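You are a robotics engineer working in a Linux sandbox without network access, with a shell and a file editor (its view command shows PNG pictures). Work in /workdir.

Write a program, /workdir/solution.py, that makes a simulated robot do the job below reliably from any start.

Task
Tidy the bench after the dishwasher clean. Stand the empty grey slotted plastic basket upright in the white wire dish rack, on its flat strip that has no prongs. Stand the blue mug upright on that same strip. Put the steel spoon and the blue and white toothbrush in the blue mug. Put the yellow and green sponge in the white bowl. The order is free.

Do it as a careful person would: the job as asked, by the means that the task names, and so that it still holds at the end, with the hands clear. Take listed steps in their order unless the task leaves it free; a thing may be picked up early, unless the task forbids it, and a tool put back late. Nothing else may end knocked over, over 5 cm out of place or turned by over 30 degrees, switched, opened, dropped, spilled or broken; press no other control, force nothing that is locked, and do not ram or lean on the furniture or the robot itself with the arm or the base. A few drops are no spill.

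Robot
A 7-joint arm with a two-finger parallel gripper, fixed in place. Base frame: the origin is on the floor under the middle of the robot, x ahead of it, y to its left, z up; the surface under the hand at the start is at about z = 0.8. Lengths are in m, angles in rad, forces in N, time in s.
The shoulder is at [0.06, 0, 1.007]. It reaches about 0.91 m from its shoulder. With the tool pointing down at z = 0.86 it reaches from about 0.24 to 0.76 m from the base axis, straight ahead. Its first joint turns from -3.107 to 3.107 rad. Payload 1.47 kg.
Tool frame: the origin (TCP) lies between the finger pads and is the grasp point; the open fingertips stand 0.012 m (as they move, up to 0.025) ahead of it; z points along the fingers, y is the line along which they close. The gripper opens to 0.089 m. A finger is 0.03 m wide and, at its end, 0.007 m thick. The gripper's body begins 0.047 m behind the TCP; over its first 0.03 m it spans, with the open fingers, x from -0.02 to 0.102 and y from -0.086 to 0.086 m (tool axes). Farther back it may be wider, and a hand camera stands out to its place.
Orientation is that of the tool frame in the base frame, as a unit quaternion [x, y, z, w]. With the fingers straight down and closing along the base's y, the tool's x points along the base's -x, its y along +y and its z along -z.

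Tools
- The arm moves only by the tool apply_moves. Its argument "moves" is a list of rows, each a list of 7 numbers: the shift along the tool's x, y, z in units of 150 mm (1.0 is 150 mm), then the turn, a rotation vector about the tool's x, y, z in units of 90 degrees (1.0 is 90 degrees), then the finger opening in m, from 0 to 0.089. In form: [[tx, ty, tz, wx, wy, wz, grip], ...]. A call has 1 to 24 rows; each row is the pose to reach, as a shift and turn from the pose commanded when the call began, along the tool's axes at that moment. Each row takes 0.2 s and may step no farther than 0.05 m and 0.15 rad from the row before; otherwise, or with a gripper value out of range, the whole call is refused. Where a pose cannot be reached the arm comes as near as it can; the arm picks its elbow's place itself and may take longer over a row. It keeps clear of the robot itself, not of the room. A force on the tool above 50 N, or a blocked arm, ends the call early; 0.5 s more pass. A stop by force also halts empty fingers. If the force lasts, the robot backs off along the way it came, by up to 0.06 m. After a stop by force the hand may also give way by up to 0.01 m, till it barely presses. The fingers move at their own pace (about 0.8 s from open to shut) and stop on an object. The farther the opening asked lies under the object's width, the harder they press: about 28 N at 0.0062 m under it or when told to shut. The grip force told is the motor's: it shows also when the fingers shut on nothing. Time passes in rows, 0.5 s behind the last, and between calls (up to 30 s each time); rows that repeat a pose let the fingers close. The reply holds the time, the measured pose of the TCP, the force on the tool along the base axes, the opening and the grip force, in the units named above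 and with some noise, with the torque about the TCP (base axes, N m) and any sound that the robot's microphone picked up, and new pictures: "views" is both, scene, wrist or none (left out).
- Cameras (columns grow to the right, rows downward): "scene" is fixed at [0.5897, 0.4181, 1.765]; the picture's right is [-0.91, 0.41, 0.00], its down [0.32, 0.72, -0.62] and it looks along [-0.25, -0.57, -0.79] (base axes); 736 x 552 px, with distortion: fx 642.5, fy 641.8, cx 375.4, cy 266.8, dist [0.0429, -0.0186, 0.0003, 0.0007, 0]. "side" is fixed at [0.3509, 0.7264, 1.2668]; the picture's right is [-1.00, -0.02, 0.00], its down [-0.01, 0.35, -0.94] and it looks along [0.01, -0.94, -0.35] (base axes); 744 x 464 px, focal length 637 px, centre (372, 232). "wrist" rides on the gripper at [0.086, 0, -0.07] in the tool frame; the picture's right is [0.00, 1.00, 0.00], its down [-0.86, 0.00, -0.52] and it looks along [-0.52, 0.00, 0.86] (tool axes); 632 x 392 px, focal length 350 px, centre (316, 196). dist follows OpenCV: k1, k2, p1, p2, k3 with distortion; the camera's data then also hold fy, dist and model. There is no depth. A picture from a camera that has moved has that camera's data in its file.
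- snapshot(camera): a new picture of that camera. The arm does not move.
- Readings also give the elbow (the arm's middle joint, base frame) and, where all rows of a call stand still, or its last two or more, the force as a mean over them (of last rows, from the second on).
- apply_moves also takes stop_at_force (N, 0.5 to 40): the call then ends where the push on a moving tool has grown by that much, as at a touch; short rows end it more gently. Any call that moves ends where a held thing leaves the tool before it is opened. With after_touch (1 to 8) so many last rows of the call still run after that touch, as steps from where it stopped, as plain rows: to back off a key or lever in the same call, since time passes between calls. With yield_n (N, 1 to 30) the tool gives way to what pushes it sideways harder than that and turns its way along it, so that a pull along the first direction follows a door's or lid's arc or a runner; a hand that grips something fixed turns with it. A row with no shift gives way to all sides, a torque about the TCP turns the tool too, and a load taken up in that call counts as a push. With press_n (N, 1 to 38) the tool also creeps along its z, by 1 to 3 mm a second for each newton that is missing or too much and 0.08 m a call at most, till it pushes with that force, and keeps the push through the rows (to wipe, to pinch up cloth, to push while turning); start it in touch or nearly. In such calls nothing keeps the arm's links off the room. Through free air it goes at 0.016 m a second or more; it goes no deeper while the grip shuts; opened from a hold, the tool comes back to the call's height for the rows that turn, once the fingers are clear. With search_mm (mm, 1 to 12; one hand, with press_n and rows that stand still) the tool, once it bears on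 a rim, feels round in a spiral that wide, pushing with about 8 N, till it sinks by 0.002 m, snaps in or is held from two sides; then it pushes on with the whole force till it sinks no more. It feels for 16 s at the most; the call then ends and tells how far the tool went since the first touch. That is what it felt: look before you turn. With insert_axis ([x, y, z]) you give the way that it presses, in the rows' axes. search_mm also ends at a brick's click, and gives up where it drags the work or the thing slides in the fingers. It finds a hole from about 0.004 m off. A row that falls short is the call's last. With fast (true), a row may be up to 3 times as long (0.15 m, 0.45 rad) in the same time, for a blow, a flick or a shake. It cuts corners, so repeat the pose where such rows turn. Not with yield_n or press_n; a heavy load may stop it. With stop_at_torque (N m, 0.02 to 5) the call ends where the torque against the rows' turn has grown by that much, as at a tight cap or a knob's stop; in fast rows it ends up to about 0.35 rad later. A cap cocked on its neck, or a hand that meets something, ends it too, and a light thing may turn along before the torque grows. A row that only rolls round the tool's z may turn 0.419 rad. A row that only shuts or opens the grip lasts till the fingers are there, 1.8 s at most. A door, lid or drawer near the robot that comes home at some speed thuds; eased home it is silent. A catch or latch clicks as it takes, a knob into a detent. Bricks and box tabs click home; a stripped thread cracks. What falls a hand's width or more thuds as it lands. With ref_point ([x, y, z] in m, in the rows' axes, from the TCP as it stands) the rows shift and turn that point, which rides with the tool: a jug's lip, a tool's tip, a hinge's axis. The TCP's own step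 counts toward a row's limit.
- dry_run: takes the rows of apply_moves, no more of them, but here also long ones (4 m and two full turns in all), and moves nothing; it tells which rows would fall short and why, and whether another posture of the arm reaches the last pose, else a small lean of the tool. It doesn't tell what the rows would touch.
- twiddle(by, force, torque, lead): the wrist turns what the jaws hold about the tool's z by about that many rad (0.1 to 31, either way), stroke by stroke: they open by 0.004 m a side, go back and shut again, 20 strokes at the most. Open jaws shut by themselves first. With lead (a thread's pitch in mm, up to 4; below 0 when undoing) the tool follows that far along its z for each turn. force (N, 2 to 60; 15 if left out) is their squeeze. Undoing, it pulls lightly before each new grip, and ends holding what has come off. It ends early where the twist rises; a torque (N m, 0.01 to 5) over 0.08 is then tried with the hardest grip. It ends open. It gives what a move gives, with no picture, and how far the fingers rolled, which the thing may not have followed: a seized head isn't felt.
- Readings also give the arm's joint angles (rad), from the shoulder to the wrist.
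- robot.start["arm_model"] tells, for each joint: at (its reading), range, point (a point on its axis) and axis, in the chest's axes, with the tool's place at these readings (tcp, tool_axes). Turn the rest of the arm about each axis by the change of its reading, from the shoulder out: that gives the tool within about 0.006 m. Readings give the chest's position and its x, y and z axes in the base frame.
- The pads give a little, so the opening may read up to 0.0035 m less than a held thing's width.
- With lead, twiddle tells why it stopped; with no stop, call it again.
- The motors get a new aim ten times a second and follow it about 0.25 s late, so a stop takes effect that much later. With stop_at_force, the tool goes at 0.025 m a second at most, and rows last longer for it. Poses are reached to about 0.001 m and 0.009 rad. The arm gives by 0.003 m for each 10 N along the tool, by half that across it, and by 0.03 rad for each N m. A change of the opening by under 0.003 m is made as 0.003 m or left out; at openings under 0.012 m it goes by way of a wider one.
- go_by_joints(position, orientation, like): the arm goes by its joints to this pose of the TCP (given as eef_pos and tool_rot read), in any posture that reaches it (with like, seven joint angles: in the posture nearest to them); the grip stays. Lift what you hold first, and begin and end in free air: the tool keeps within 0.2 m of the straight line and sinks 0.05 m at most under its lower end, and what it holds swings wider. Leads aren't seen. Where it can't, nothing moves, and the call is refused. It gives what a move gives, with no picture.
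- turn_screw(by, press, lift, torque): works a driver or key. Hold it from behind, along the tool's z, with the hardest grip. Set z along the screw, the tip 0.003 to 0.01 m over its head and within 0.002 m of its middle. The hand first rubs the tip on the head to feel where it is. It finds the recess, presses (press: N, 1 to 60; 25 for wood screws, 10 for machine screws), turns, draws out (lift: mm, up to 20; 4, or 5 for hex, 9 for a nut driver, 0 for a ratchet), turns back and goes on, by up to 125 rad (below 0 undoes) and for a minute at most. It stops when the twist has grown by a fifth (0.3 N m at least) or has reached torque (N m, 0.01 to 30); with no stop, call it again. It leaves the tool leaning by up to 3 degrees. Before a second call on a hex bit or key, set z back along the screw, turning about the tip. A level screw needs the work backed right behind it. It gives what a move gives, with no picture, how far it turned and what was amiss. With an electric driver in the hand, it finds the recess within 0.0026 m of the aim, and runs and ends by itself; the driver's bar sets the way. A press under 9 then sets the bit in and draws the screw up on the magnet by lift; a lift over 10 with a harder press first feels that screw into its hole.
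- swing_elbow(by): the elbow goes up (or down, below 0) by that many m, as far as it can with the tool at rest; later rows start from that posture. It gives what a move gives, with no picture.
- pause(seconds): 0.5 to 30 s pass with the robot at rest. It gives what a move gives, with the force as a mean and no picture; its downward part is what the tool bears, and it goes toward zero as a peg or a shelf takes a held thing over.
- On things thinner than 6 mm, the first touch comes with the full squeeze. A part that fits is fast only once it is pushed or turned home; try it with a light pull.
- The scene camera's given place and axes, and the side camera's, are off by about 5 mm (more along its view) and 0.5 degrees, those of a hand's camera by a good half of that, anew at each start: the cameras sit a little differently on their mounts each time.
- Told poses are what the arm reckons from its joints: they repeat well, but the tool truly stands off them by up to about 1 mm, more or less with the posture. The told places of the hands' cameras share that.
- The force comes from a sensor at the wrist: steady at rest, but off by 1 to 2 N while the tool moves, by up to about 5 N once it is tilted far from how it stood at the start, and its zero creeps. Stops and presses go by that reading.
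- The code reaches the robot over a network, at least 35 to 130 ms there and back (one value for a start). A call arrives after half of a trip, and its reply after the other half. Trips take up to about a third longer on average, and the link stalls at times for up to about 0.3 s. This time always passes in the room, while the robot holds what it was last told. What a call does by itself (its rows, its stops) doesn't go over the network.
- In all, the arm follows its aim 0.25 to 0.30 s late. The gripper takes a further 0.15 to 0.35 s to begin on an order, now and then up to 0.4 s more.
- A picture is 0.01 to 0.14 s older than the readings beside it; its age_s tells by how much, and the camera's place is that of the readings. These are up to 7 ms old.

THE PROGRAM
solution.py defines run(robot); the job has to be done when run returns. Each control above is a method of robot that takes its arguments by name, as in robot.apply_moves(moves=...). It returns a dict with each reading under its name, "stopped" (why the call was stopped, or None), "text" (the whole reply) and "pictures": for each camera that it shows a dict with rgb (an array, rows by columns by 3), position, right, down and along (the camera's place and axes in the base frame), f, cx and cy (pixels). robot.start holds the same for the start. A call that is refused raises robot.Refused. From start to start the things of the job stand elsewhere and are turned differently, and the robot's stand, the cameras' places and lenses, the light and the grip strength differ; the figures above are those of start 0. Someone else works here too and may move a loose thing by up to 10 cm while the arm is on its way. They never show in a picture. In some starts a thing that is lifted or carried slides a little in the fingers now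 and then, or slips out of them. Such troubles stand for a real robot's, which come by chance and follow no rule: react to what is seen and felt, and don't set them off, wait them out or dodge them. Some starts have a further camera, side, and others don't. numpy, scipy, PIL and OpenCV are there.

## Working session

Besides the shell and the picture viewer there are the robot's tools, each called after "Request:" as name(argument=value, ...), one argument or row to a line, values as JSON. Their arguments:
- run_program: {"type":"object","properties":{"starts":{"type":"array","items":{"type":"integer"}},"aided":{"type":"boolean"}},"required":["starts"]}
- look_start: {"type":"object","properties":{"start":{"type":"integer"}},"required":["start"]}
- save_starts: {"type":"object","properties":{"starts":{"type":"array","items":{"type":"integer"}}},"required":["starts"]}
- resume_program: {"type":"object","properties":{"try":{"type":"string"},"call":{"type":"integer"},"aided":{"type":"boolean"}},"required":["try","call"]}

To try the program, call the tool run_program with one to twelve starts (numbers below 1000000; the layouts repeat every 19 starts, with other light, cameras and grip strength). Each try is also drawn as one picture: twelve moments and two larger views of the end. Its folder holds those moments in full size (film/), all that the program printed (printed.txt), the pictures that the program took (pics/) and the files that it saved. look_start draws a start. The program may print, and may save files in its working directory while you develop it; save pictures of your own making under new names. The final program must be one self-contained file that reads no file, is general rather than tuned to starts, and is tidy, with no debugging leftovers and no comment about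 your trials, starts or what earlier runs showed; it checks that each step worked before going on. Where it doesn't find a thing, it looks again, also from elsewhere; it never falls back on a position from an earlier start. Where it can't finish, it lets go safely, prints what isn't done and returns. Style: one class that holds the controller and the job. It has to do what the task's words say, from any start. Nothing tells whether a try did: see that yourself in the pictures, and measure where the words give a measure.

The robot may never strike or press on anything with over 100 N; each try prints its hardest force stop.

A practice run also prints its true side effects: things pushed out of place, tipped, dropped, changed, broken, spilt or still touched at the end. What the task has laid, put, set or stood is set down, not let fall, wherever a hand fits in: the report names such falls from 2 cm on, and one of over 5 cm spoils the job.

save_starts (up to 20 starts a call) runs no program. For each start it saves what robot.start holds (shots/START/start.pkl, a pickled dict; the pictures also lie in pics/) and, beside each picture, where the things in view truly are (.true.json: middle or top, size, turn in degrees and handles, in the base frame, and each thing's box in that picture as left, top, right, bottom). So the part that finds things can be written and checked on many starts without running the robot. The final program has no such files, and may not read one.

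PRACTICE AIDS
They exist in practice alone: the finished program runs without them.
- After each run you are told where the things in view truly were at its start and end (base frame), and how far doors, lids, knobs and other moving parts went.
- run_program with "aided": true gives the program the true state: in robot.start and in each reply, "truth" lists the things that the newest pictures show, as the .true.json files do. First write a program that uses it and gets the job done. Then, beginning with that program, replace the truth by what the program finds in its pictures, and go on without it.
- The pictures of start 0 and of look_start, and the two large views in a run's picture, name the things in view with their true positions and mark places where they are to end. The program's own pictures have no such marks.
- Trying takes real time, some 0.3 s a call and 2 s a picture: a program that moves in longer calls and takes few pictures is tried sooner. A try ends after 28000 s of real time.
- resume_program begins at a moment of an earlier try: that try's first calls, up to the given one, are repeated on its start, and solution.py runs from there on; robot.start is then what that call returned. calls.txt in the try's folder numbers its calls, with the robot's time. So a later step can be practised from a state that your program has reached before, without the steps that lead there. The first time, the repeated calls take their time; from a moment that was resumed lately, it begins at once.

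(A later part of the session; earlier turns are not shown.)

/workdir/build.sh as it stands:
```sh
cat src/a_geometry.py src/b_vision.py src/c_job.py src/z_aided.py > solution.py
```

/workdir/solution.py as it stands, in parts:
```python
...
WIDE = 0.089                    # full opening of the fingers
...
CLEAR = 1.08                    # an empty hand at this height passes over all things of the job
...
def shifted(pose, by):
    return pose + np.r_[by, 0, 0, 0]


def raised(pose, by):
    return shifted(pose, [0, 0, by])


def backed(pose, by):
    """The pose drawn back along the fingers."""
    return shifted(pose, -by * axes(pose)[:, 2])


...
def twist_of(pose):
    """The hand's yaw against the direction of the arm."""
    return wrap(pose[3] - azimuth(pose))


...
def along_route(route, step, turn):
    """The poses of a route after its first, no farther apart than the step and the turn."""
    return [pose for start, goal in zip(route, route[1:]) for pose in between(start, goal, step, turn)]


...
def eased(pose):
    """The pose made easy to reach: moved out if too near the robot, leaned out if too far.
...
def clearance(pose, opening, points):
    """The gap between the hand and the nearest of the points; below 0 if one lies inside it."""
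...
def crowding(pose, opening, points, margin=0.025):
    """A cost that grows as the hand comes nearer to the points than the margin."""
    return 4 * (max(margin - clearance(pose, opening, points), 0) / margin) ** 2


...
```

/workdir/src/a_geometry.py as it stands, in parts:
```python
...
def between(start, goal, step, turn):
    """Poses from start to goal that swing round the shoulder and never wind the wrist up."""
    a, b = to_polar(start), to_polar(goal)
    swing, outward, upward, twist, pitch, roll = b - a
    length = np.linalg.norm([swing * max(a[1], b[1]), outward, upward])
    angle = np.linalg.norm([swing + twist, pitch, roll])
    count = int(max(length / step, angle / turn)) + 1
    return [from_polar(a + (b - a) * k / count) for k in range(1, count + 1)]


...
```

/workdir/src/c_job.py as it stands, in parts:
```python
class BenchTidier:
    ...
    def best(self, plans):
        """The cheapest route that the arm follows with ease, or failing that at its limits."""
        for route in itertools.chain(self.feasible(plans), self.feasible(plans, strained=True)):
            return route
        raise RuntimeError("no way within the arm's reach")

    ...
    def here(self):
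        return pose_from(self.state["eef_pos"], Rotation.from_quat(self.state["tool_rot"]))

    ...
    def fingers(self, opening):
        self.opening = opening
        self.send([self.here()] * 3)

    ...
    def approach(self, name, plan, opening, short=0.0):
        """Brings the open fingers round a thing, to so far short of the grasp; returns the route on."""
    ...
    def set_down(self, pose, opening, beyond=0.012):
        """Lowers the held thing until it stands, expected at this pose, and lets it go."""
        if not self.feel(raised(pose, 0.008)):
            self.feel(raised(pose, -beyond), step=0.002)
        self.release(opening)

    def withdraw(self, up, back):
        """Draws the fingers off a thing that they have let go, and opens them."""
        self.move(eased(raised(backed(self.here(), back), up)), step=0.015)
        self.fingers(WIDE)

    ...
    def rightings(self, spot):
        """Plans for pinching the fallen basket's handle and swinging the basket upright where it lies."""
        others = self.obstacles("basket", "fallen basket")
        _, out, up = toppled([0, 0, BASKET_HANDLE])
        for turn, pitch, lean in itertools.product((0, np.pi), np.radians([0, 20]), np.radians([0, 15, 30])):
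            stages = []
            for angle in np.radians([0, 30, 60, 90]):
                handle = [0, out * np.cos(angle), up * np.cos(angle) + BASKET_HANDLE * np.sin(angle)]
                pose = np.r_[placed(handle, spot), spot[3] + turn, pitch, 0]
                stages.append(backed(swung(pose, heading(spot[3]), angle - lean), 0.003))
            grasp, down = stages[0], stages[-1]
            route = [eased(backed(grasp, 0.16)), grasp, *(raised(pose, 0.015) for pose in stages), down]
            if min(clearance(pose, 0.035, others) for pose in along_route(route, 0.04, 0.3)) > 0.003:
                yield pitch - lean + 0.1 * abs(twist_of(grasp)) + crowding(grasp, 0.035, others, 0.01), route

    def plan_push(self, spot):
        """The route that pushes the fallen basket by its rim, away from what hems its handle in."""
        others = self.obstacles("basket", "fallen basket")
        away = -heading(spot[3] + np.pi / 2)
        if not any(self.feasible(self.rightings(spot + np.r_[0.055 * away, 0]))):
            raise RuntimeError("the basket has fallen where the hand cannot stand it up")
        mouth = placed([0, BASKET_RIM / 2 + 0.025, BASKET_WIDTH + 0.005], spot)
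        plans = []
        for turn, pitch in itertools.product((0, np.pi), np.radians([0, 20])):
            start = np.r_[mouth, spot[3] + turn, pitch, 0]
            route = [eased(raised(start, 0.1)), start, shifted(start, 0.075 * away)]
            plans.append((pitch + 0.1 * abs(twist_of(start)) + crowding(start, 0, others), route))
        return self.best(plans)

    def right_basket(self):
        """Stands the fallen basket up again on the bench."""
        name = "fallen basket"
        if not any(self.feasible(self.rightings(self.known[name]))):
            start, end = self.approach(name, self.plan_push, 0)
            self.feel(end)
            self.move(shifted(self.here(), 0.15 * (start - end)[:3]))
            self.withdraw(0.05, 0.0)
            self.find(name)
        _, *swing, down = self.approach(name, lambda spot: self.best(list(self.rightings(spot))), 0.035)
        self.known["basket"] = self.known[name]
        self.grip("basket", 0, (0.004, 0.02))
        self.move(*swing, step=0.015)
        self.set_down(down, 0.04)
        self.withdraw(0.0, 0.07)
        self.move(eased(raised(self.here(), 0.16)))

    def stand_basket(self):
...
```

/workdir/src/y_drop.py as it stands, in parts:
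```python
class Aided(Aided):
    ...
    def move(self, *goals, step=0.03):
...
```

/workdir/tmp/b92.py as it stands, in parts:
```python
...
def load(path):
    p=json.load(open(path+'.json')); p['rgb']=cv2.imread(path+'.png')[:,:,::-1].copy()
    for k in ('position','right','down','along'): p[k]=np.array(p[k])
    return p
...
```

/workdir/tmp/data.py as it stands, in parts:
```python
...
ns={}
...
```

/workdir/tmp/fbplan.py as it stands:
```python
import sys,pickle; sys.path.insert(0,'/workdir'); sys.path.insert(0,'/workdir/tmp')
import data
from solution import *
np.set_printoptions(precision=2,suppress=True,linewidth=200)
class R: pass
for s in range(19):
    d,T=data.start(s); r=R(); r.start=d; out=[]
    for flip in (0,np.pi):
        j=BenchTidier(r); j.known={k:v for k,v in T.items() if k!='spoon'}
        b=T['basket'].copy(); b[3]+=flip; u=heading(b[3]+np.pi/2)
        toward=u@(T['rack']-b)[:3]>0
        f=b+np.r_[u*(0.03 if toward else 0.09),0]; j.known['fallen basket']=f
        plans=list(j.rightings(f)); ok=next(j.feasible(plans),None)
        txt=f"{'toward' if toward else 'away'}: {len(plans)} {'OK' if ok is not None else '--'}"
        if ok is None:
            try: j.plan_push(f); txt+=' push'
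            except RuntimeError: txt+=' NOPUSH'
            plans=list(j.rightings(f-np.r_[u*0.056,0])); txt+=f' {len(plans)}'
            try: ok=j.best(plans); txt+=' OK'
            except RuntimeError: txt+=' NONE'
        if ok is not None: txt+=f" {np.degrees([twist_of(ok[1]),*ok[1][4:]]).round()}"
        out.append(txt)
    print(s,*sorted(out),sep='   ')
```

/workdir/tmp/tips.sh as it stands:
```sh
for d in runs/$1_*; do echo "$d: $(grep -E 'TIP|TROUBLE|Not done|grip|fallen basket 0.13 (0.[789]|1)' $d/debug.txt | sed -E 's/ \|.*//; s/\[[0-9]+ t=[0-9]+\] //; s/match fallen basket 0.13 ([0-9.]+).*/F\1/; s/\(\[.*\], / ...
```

Request:
run_program(
  starts=[2,3,7,16],
  aided=true,
)

```text
start 2: the program ran to its end; ended at 226 s after 116 calls; force stops 0; side effects: none; picture: runs/039_start2/film.png
truly, at the start (base frame, m): cutlery basket middle [0.623, 0.337, 0.891], turned -50.0 degrees; drainer top [0.797, -0.009, 0.824], turned -45.0 degrees; used mug middle [0.281, 0.442, 0.847], turned -5.0 degrees; spoon middle [0.555, 0.179, 0.809], turned 41.0 degrees; toothbrush middle [0.451, 0.204, 0.808], turned 71.0 degrees; sponge middle [0.578, 0.451, 0.816]; used cereal bowl middle [0.763, 0.467, 0.834], turned -45.0 degrees
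truly, at the end (base frame, m): cutlery basket middle [0.826, -0.04, 0.915], turned -135.0 degrees; drainer top [0.797, -0.009, 0.824], turned -45.0 degrees; used mug middle [0.281, 0.442, 0.847], turned -5.0 degrees; spoon middle [0.549, 0.173, 0.809], turned 26.0 degrees; toothbrush middle [0.451, 0.204, 0.808], turned 71.0 degrees; sponge middle [0.544, 0.48, 0.816]; used cereal bowl middle [0.763, 0.467, 0.834], turned -45.0 degrees
truly, parts that move: spray bottle trigger turns from 0 (shut) to 20 (open) degrees: -0 at the start, -0 to -0 on the way, -0 at the end; left bench drawer slides from 0 (shut) to 420 (open) mm: 0 at the start, 0 to 0 on the way, 0 at the end; kitchen scale tare button slides from 0 (shut) to 2 (open) mm: -0 at the start, -0 to -0 on the way, -0 at the end; right bench drawer slides from 0 (shut) to 420 (open) mm: 0 at the start, 0 to 0 on the way, 0 at the end

start 3: the program ran to its end; ended at 151 s after 77 calls; force stops 0; side effects: none; picture: runs/039_start3/film.png
truly, at the start (base frame, m): cutlery basket middle [0.552, 0.337, 0.891], turned -50.0 degrees; drainer top [0.726, -0.009, 0.824], turned -45.0 degrees; used mug middle [0.201, 0.445, 0.847], turned -97.0 degrees; spoon middle [0.484, 0.179, 0.809], turned 41.0 degrees; toothbrush middle [0.376, 0.39, 0.808], turned 67.0 degrees; sponge middle [0.552, 0.556, 0.816]; used cereal bowl middle [0.693, 0.467, 0.834], turned -45.0 degrees
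truly, at the end (base frame, m): cutlery basket middle [0.528, 0.37, 0.891], turned -49.0 degrees; drainer top [0.726, -0.009, 0.824], turned -45.0 degrees; used mug middle [0.201, 0.445, 0.847], turned -97.0 degrees; spoon middle [0.484, 0.179, 0.809], turned 41.0 degrees; toothbrush middle [0.376, 0.39, 0.808], turned 67.0 degrees; sponge middle [0.552, 0.556, 0.816]; used cereal bowl middle [0.693, 0.467, 0.834], turned -45.0 degrees
truly, parts that move: kitchen scale tare button slides from 0 (shut) to 2 (open) mm: -0 at the start, -0 to -0 on the way, -0 at the end; spray bottle trigger turns from 0 (shut) to 20 (open) degrees: -0 at the start, -0 to -0 on the way, -0 at the end; left bench drawer slides from 0 (shut) to 420 (open) mm: 0 at the start, 0 to 0 on the way, 0 at the end

start 7: the program ran to its end; ended at 173 s after 99 calls; force stops 0; side effects: none; picture: runs/039_start7/film.png
truly, at the start (base frame, m): cutlery basket middle [0.552, 0.267, 0.891], turned -50.0 degrees; drainer top [0.726, -0.08, 0.824], turned -45.0 degrees; used mug middle [0.156, 0.396, 0.847], turned -11.0 degrees; spoon middle [0.484, 0.109, 0.809], turned 41.0 degrees; toothbrush middle [0.358, 0.151, 0.808], turned -139.0 degrees; sponge middle [0.551, 0.478, 0.816]; used cereal bowl middle [0.693, 0.396, 0.834], turned -45.0 degrees
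truly, at the end (base frame, m): cutlery basket middle [0.528, 0.298, 0.891], turned -54.0 degrees; drainer top [0.726, -0.08, 0.824], turned -45.0 degrees; used mug middle [0.156, 0.396, 0.847], turned -11.0 degrees; spoon middle [0.484, 0.109, 0.809], turned 40.0 degrees; toothbrush middle [0.358, 0.151, 0.808], turned -139.0 degrees; sponge middle [0.551, 0.478, 0.816]; used cereal bowl middle [0.693, 0.396, 0.834], turned -45.0 degrees
truly, parts that move: kitchen scale tare button slides from 0 (shut) to 2 (open) mm: -0 at the start, -0 to -0 on the way, -0 at the end; spray bottle trigger turns from 0 (shut) to 20 (open) degrees: -0 at the start, -0 to -0 on the way, -0 at the end

start 16: the program ran to its end; ended at 189 s after 100 calls; force stops 0; side effects: none; picture: runs/039_start16/film.png
truly, at the start (base frame, m): cutlery basket middle [0.529, -0.202, 0.891], turned -95.0 degrees; drainer top [0.407, -0.57, 0.824], turned -90.0 degrees; used mug middle [0.368, -0.001, 0.847], turned -108.0 degrees; spoon middle [0.369, -0.266, 0.809], turned -4.0 degrees; toothbrush middle [0.259, -0.094, 0.808], turned -108.0 degrees; sponge middle [0.741, 0.001, 0.816]; used cereal bowl middle [0.72, -0.21, 0.834], turned -90.0 degrees
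truly, at the end (base frame, m): cutlery basket middle [0.408, -0.613, 0.915], turned 180.0 degrees; drainer top [0.407, -0.57, 0.824], turned -90.0 degrees; used mug middle [0.368, -0.001, 0.847], turned -108.0 degrees; spoon middle [0.369, -0.266, 0.809], turned -4.0 degrees; toothbrush middle [0.259, -0.094, 0.808], turned -108.0 degrees; sponge middle [0.741, 0.001, 0.816]; used cereal bowl middle [0.72, -0.21, 0.834], turned -90.0 degrees; measuring cup middle [0.573, 0.155, 0.828], turned -122.0 degrees; lid middle [0.87, -0.1, 1.027], turned -90.0 degrees
truly, parts that move: kitchen scale tare button slides from 0 (shut) to 2 (open) mm: -0 at the start, -0 to -0 on the way, -0 at the end; spray bottle trigger turns from 0 (shut) to 20 (open) degrees: -0 at the start, -0 to -0 on the way, -0 at the end; left bench drawer slides from 0 (shut) to 420 (open) mm: 0 at the start, 0 to 0 on the way, 0 at the end
```

```bash
cd /workdir && sh tmp/tips.sh 039
```

```text
runs/039_start16: grip basket 0.0096 26.2;TIP away;TIPPED tilt 90);TROUBLE the basket slipped from the fingers;F0.82;F0.79;grip basket 0.0096 26.1;TROUBLE row 12 steps farther than a row can; nothing moved;grip basket 0.0096 25.9;
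runs/039_start2: grip basket 0.0096 23.0;TIP toward rack;TIPPED tilt 89);TROUBLE the basket slipped from the fingers;F0.98;F0.95;F0.97;F1.00;F1.00;grip basket 0.0096 22.4;TROUBLE the arm stopped short (None);TROUBLE the arm stopped short (None);grip basket 0.0096 23.0;
runs/039_start3: grip basket 0.0095 26.6;TIP away;TIPPED tilt 90);TROUBLE the basket slipped from the fingers;F0.90;F0.77;grip basket 0.0095 25.7;TROUBLE row 3 steps farther than a row can; nothing moved;TROUBLE row 2 steps farther than a row can; nothing moved;TROUBLE row 2 steps farther than a row can; nothing moved;
runs/039_start7: grip basket 0.0097 24.5;TIP toward rack;TIPPED tilt 90);TROUBLE the basket slipped from the fingers;TROUBLE row 2 steps farther than a row can; nothing moved;TROUBLE row 2 steps farther than a row can; nothing moved;TROUBLE row 2 steps farther than a row can; nothing moved;F0.97;F0.94;F0.94;F0.99;F0.99;grip basket 0.0097 24.6;
```

```bash
cd /workdir && sed -i 's/    angle = np.linalg.norm(\[swing + twist, pitch, roll\])/    angle = np.hypot(abs(swing + twist) + abs(roll), pitch)/' src/a_geometry.py && grep -n "angle = np.hypot" src/a_geometry.py && grep -E "TROUBLE|grip|release" runs/039_start2/debug.txt | cut -c1-140; python3 - <<'EOF'
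import sys; sys.path.insert(0,'tmp')
from data import *
np.set_printoptions(precision=2,suppress=True,linewidth=200)
def show(run,a,b,extra=None):
    st,log=pickle.load(open(run+'/log.pkl','rb')); prev=None
    for i,(n,k,r) in enumerate(log,1):
        if 'eef_pos' not in r: continue
        p=ns['pose_from'](r['eef_pos'],Rotation.from_quat(r['tool_rot']))
        if extra:
            t=[t for t in r.get('truth',[]) if t['name']==extra]
            if t and (t[0]['centre'],t[0]['yaw'])!=prev: prev=(t[0]['centre'],t[0]['yaw']); print(i,extra,prev,p)
        elif a<=i<=b: print(i,n[:5],len(k.get('moves',[])),p,np.array(r['joint angles']),f"w={r['gripper_width']:.3f}",(r.get('stopped') or '')[:40])
show('runs/039_start2',62,88)
show('runs/039_start16',0,0,'measuring cup')
EOF
grep -E "TIPPED|grip|release" runs/039_start16/debug.txt | cut -c1-140
```

```text
167:    angle = np.hypot(abs(swing + twist) + abs(roll), pitch)
[17 t=42] grip basket 0.0096 23.0
[23 t=56] TROUBLE the basket slipped from the fingers | None [0.643 0.259 1.088 0.222 0.386 0.939]
[70 t=138] grip basket 0.0096 22.4
[73 t=146] release basket [ 0.603  0.374  0.979  0.645 -0.002 -1.569]
[77 t=154] TROUBLE the arm stopped short (None) | None [ 0.56   0.428  0.988  0.528  0.829 -1.414]
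[81 t=157] TROUBLE the arm stopped short (None) | None [ 0.557  0.427  0.994  0.398  0.874 -1.272]
[101 t=192] grip basket 0.0096 23.0
[105 t=204] release basket [ 0.826 -0.04   0.995 -0.785  0.612 -0.002]
62 apply 7 [ 0.57  0.35  1.1   0.6   0.54 -0.  ] [ 0.53  0.08  0.07  1.78 -0.01  0.74  0.01] w=0.089 
63 apply 1 [0.57 0.35 1.1  0.6  0.54 0.01] [ 0.53  0.09  0.07  1.77  0.    0.74 -0.  ] w=0.089 
65 apply 5 [ 0.68  0.27  1.08  0.68  0.5  -0.13] [ 0.41  0.3   0.01  1.54 -0.01  0.79 -0.22] w=0.089 
66 apply 3 [ 0.68  0.27  1.01  0.64  0.12 -0.03] [ 0.45  0.65 -0.05  1.04  0.03  1.32 -0.24] w=0.089 
68 apply 23 [ 0.68  0.27  0.9   0.64  0.   -0.  ] [ 0.44  0.82 -0.04  1.04  0.03  1.28 -0.24] w=0.035 
69 apply 10 [ 0.68  0.27  0.85  0.64 -0.    0.01] [ 0.43  0.85 -0.03  1.12  0.03  1.16 -0.24] w=0.035 
70 apply 3 [ 0.68  0.27  0.85  0.64 -0.    0.01] [ 0.43  0.85 -0.03  1.12  0.03  1.16 -0.24] w=0.010 
71 apply 22 [ 0.6   0.37  0.99  0.65  0.   -1.57] [ 1.25  1.14 -0.56  0.95 -0.98  1.68  0.4 ] w=0.010 
72 apply 2 [ 0.6   0.37  0.98  0.64  0.   -1.57] [ 1.23  1.17 -0.56  0.9  -0.97  1.69  0.39] w=0.010 
73 apply 11 [ 0.6   0.37  0.98  0.64 -0.   -1.57] [ 1.23  1.18 -0.55  0.91 -0.97  1.69  0.39] w=0.010 stopped in row 6: the force on the tool 
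74 apply 3 [ 0.6   0.37  0.98  0.64 -0.   -1.57] [ 1.23  1.18 -0.55  0.91 -0.97  1.69  0.39] w=0.040 
75 apply 11 [ 0.56  0.43  0.98  0.62  0.78 -1.51] [ 1.23  1.39 -0.61  0.48 -0.85  1.85  1.02] w=0.040 
76 apply 3 [ 0.56  0.43  0.98  0.62  0.78 -1.51] [ 1.24  1.38 -0.61  0.5  -0.85  1.84  1.02] w=0.089 
77 apply 16 [ 0.56  0.43  0.99  0.53  0.83 -1.41] [ 1.19  1.41 -0.63  0.36 -0.79  1.89  1.01] w=0.089 
79 apply 3 [ 0.56  0.43  0.99  0.53  0.83 -1.41] [ 1.2   1.41 -0.63  0.36 -0.79  1.89  1.01] w=0.089 
80 apply 24 [ 0.56  0.43  0.99  0.49  0.85 -1.37] [ 1.19  1.42 -0.7   0.33 -0.7   1.89  1.01] w=0.089 
81 apply 24 [ 0.56  0.43  0.99  0.4   0.87 -1.27] [ 1.2   1.38 -0.69  0.37 -0.66  1.88  1.06] w=0.089 
83 apply 3 [ 0.56  0.43  0.99  0.4   0.87 -1.27] [ 1.2   1.38 -0.69  0.38 -0.66  1.88  1.06] w=0.089 
84 apply 24 [ 0.55  0.43  1.    0.3   0.9  -1.17] [ 1.2   1.36 -0.7   0.35 -0.61  1.89  1.09] w=0.089 
85 apply 23 [0.72 0.04 1.1  0.05 0.78 0.  ] [ 0.58  0.14 -0.54  1.87  0.17  0.38 -0.12] w=0.089 
86 go_by 0 [0.72 0.04 1.1  0.05 0.78 0.  ] [ 0.07  0.12 -0.01  1.87  0.    0.37  0.01] w=0.089 
87 apply 1 [0.72 0.04 1.1  0.05 0.78 0.  ] [ 0.07  0.12 -0.02  1.87  0.01  0.37 -0.  ] w=0.089 
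14 measuring cup ([0.574, 0.157, 0.828], -125.0) [ 0.51 -0.2   1.02 -0.09  0.26 -0.  ]
52 measuring cup ([0.573, 0.156, 0.828], -124.0) [ 0.54  0.03  0.85 -0.09  0.   -0.52]
53 measuring cup ([0.573, 0.155, 0.828], -122.0) [ 0.54  0.03  0.85 -0.09  0.   -0.52]
[29 t=56] grip basket 0.0096 26.2
[35 t=66] TIPPED ([0.525, -0.061, 0.845], 90)
[53 t=105] grip basket 0.0096 26.1
[56 t=112] release basket [ 0.522 -0.102  0.98  -0.081 -0.003  1.051]
[82 t=155] grip basket 0.0096 25.9
[86 t=166] release basket [ 0.407 -0.613  0.998 -1.576  0.26  -0.004]
```

```bash
cd /workdir && python3 - <<'EOF'
def sub(p,old,new):
    s=open(p).read(); assert s.count(old)==1,(p,old,s.count(old)); open(p,'w').write(s.replace(old,new))
c='src/c_job.py'
sub(c,'''            route = [eased(backed(grasp, 0.16)), grasp, *(raised(pose, 0.015) for pose in stages), down]
            if min(clearance(pose, 0.035, others) for pose in along_route(route, 0.04, 0.3)) > 0.003:
                yield pitch - lean + 0.1 * abs(twist_of(grasp)) + crowding(grasp, 0.035, others, 0.01), route
''','''            off = backed(down, 0.05)
            route = [eased(backed(grasp, 0.16)), grasp, *(raised(pose, 0.015) for pose in stages), down,
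                     off, eased(np.r_[off[:2], CLEAR, grasp[3:5], 0])]
            gap = min(clearance(pose, 0.04, others) for pose in along_route(route, 0.04, 0.3))
            if gap > 0.003:
                yield pitch + lean + 0.1 * abs(twist_of(grasp)) + 30 * max(0.02 - gap, 0), route
''')
sub(c,'''        _, *swing, down = self.approach(name, lambda spot: self.best(list(self.rightings(spot))), 0.035)
''','''        _, *swing, down, off, clear = self.approach(
            name, lambda spot: self.best(list(self.rightings(spot))), 0.035)
''')
sub(c,'''        self.withdraw(0.0, 0.07)
        self.move(eased(raised(self.here(), 0.16)))
''','''        self.move(off, clear, step=0.015)
        self.fingers(WIDE)
''')
EOF
sh build.sh && cat src/y_drop.py >> solution.py && python3 tmp/fbplan.py | sed 's/NOPUSH//' | cut -c1-110
```

```text
0   away: 4 OK [ -6.   0. -30.]   toward: 0 --  1 OK [28. 20.  0.]
1   away: 11 OK [-10.   0. -15.]   toward: 0 --  1 OK [19. 20.  0.]
2   away: 11 OK [ -4.  19. -16.]   toward: 0 --  1 OK [17. 20.  0.]
3   away: 11 OK [-15.   0. -15.]   toward: 0 --  1 OK [15. 20.  0.]
4   away: 12 OK [  5.   0. -15.]   toward: 0 --  1 OK [36. 20.  0.]
5   away: 9 OK [-0.  0.  0.]   toward: 0 --  1 OK [32. 20.  0.]
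6   away: 11 OK [-10.   0. -15.]   toward: 0 --  0 NONE
7   away: 11 OK [-10.   0. -15.]   toward: 0 -- push 1 OK [21. 20.  0.]
8   away: 7 OK [-6.  0.  0.]   toward: 0 --  1 OK [28. 20.  0.]
9   away: 0 --  1 OK [ -4.  19. -16.]   toward: 0 -- NOPUSH 1 OK [15. 20.  0.]
10   away: 4 OK [ -5.  -0. -30.]   toward: 0 -- push 1 OK [23. 20.  0.]
11   away: 11 OK [ -5.  -0. -30.]   toward: 0 -- push 1 OK [23. 20.  0.]
12   away: 11 OK [  7.   0. -15.]   toward: 0 --  0 NONE
13   away: 11 OK [-14.   0.   0.]   toward: 0 -- push 1 OK [13. 20.  0.]
14   away: 6 OK [ -0.   0. -15.]   toward: 0 --  1 OK [29. 20.  0.]
15   away: 5 OK [-33.  19. -16.]   toward: 0 --  1 OK [-11.  20.   0.]
16   away: 12 OK [ -6.   0. -15.]   toward: 0 --  1 OK [28. 20.  0.]
17   away: 12 OK [-12.   0. -15.]   toward: 0 --  1 OK [23. 20.  0.]
18   away: 0 --  0 NONE   toward: 0 -- NOPUSH 1 OK [32. 20.  0.]
```

```bash
cd /workdir && python3 - <<'EOF'
def sub(p,old,new):
    s=open(p).read(); assert s.count(old)==1,(p,old,s.count(old)); open(p,'w').write(s.replace(old,new))
c='src/c_job.py'
sub(c,"np.r_[0.055 * away, 0]","np.r_[0.075 * away, 0]")
sub(c,"shifted(start, 0.075 * away)","shifted(start, 0.092 * away)")
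sub(c,"gap = min(clearance(pose, 0.04, others) for pose in along_route(route, 0.04, 0.3))","gap = min(clearance(pose, 0.035, others) for pose in along_route(route, 0.04, 0.3))")
sub(c,"        self.set_down(down, 0.04)\n","        self.set_down(down, 0.035)\n")
EOF
sed -i 's/u\*0.056/u*0.075/' tmp/fbplan.py; sh build.sh && cat src/y_drop.py >> solution.py && python3 tmp/fbplan.py | cut -c1-110
```

```text
0   away: 2 OK [ -6.   0. -30.]   toward: 0 -- push 4 OK [26.  0.  0.]
1   away: 11 OK [-10.   0. -15.]   toward: 0 -- push 4 OK [17.  0.  0.]
2   away: 11 OK [ -4.  19. -16.]   toward: 0 -- push 4 OK [16.  0.  0.]
3   away: 11 OK [-15.   0. -15.]   toward: 0 -- push 4 OK [13.  0.  0.]
4   away: 12 OK [  5.   0. -15.]   toward: 0 -- push 4 OK [34.  0.  0.]
5   away: 11 OK [-0.  0.  0.]   toward: 0 -- push 4 OK [30.  0.  0.]
6   away: 11 OK [-10.   0. -15.]   toward: 0 -- push 4 OK [17.  0.  0.]
7   away: 11 OK [-10.   0. -15.]   toward: 0 -- push 4 OK [19.  0.  0.]
8   away: 7 OK [-6.  0.  0.]   toward: 0 -- push 4 OK [26.  0.  0.]
9   away: 0 -- NOPUSH 0 NONE   toward: 0 -- push 4 OK [13.  0.  0.]
10   away: 7 OK [-5. 20.  0.]   toward: 0 -- push 4 OK [21.  0.  0.]
11   away: 11 OK [ -5.  -0. -30.]   toward: 0 -- push 4 OK [21.  0.  0.]
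12   away: 11 OK [  7.   0. -15.]   toward: 0 -- push 4 OK [36.  0.  0.]
13   away: 11 OK [-14.   0. -15.]   toward: 0 -- push 4 OK [11. 20.  0.]
14   away: 6 OK [ -0.   0. -15.]   toward: 0 -- push 4 OK [27.  0.  0.]
15   away: 4 OK [-29.  17. -32.]   toward: 0 -- NOPUSH 4 OK [-13.  20.   0.]
16   away: 12 OK [ -6.   0. -15.]   toward: 0 -- push 4 OK [26.  0.  0.]
17   away: 12 OK [-12.   0. -15.]   toward: 0 -- push 4 OK [21.  0.  0.]
18   away: 0 -- NOPUSH 0 NONE   toward: 0 -- push 4 OK [30.  0.  0.]
```

```bash
cd /workdir && ls && cat build.sh final.sh && cat src/y_drop.py && cat tmp/tips.sh && wc -l src/*.py solution.py
```

```text
build.sh
final.sh
pics
runs
shots
solution.py
src
src_007
src_011
src_022
src_031
src_037
start0
tmp
cat src/a_geometry.py src/b_vision.py src/c_job.py src/z_aided.py > solution.py
cat src/a_geometry.py src/b_vision.py src/c_job.py > solution.py

class Aided(Aided):
    """Practice only: tips the basket over on purpose, then does the basket's step alone."""
    tipped = False
    def move(self, *goals, step=0.03):
        if self.holding == 'basket' and not self.tipped:
            self.tipped = True
            rng = np.random.default_rng(int(self.robot.start['pictures']['scene']['rgb'].sum()))
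            here, spot = self.here(), self.known['basket']
            side = heading(spot[3] + np.pi / 2) * rng.choice([-1, 1])
            self.note('TIP toward rack' if side @ (self.known['rack'] - spot)[:3] > 0 else 'TIP away')
            toward = side @ (self.known['rack'] - spot)[:3] > 0
            up = raised(here, 0.02)
            super().move(up, shifted(up, -side * (0.06 if toward else 0.05)))
            rod = np.cross([0, 0, 1], side); base = self.here()
            super().move(*[shifted(swung(base, rod, a), side * 0.175 * np.sin(a) * .7 + [0, 0, 0.175 * (np.cos(a) - 1) + 0.045 * np.sin(a) - .012]) for a in (0.25, 0.5, 0.75, 0.85)], step=0.015)
            self.holding = None; self.fingers(0.089)
            super().move(backed(self.here(), 0.06), step=.01); super().move(raised(self.here(), 0.1))
            self.robot.snapshot(camera='scene')
            t = [t for t in self.robot.log[-1][2]['truth'] if NAMES.get(t['name']) == 'basket']
            self.note('TIPPED', t and (t[0]['centre'], t[0].get('tilt')))
            raise RuntimeError('the basket slipped from the fingers')
        super().move(*goals, step=step)
    done = False
    def ensure(self, name, check, step):
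        if name != 'basket' or self.done: return None
        self.done = True
        return super().ensure(name, check, step)
for d in runs/$1_*; do echo "$d: $(grep -E 'TIP|TROUBLE|Not done|grip|fallen basket 0.13 (0.[789]|1)' $d/debug.txt | sed -E 's/ \|.*//; s/\[[0-9]+ t=[0-9]+\] //; s/match fallen basket 0.13 ([0-9.]+).*/F\1/; s/\(\[.*\], /tilt /' | tr '\n' ';' | cut -c1-400)"; done
   276 src/a_geometry.py
   253 src/b_vision.py
   775 src/c_job.py
    28 src/y_drop.py
    65 src/z_aided.py
  1397 solution.py
  2794 total
```

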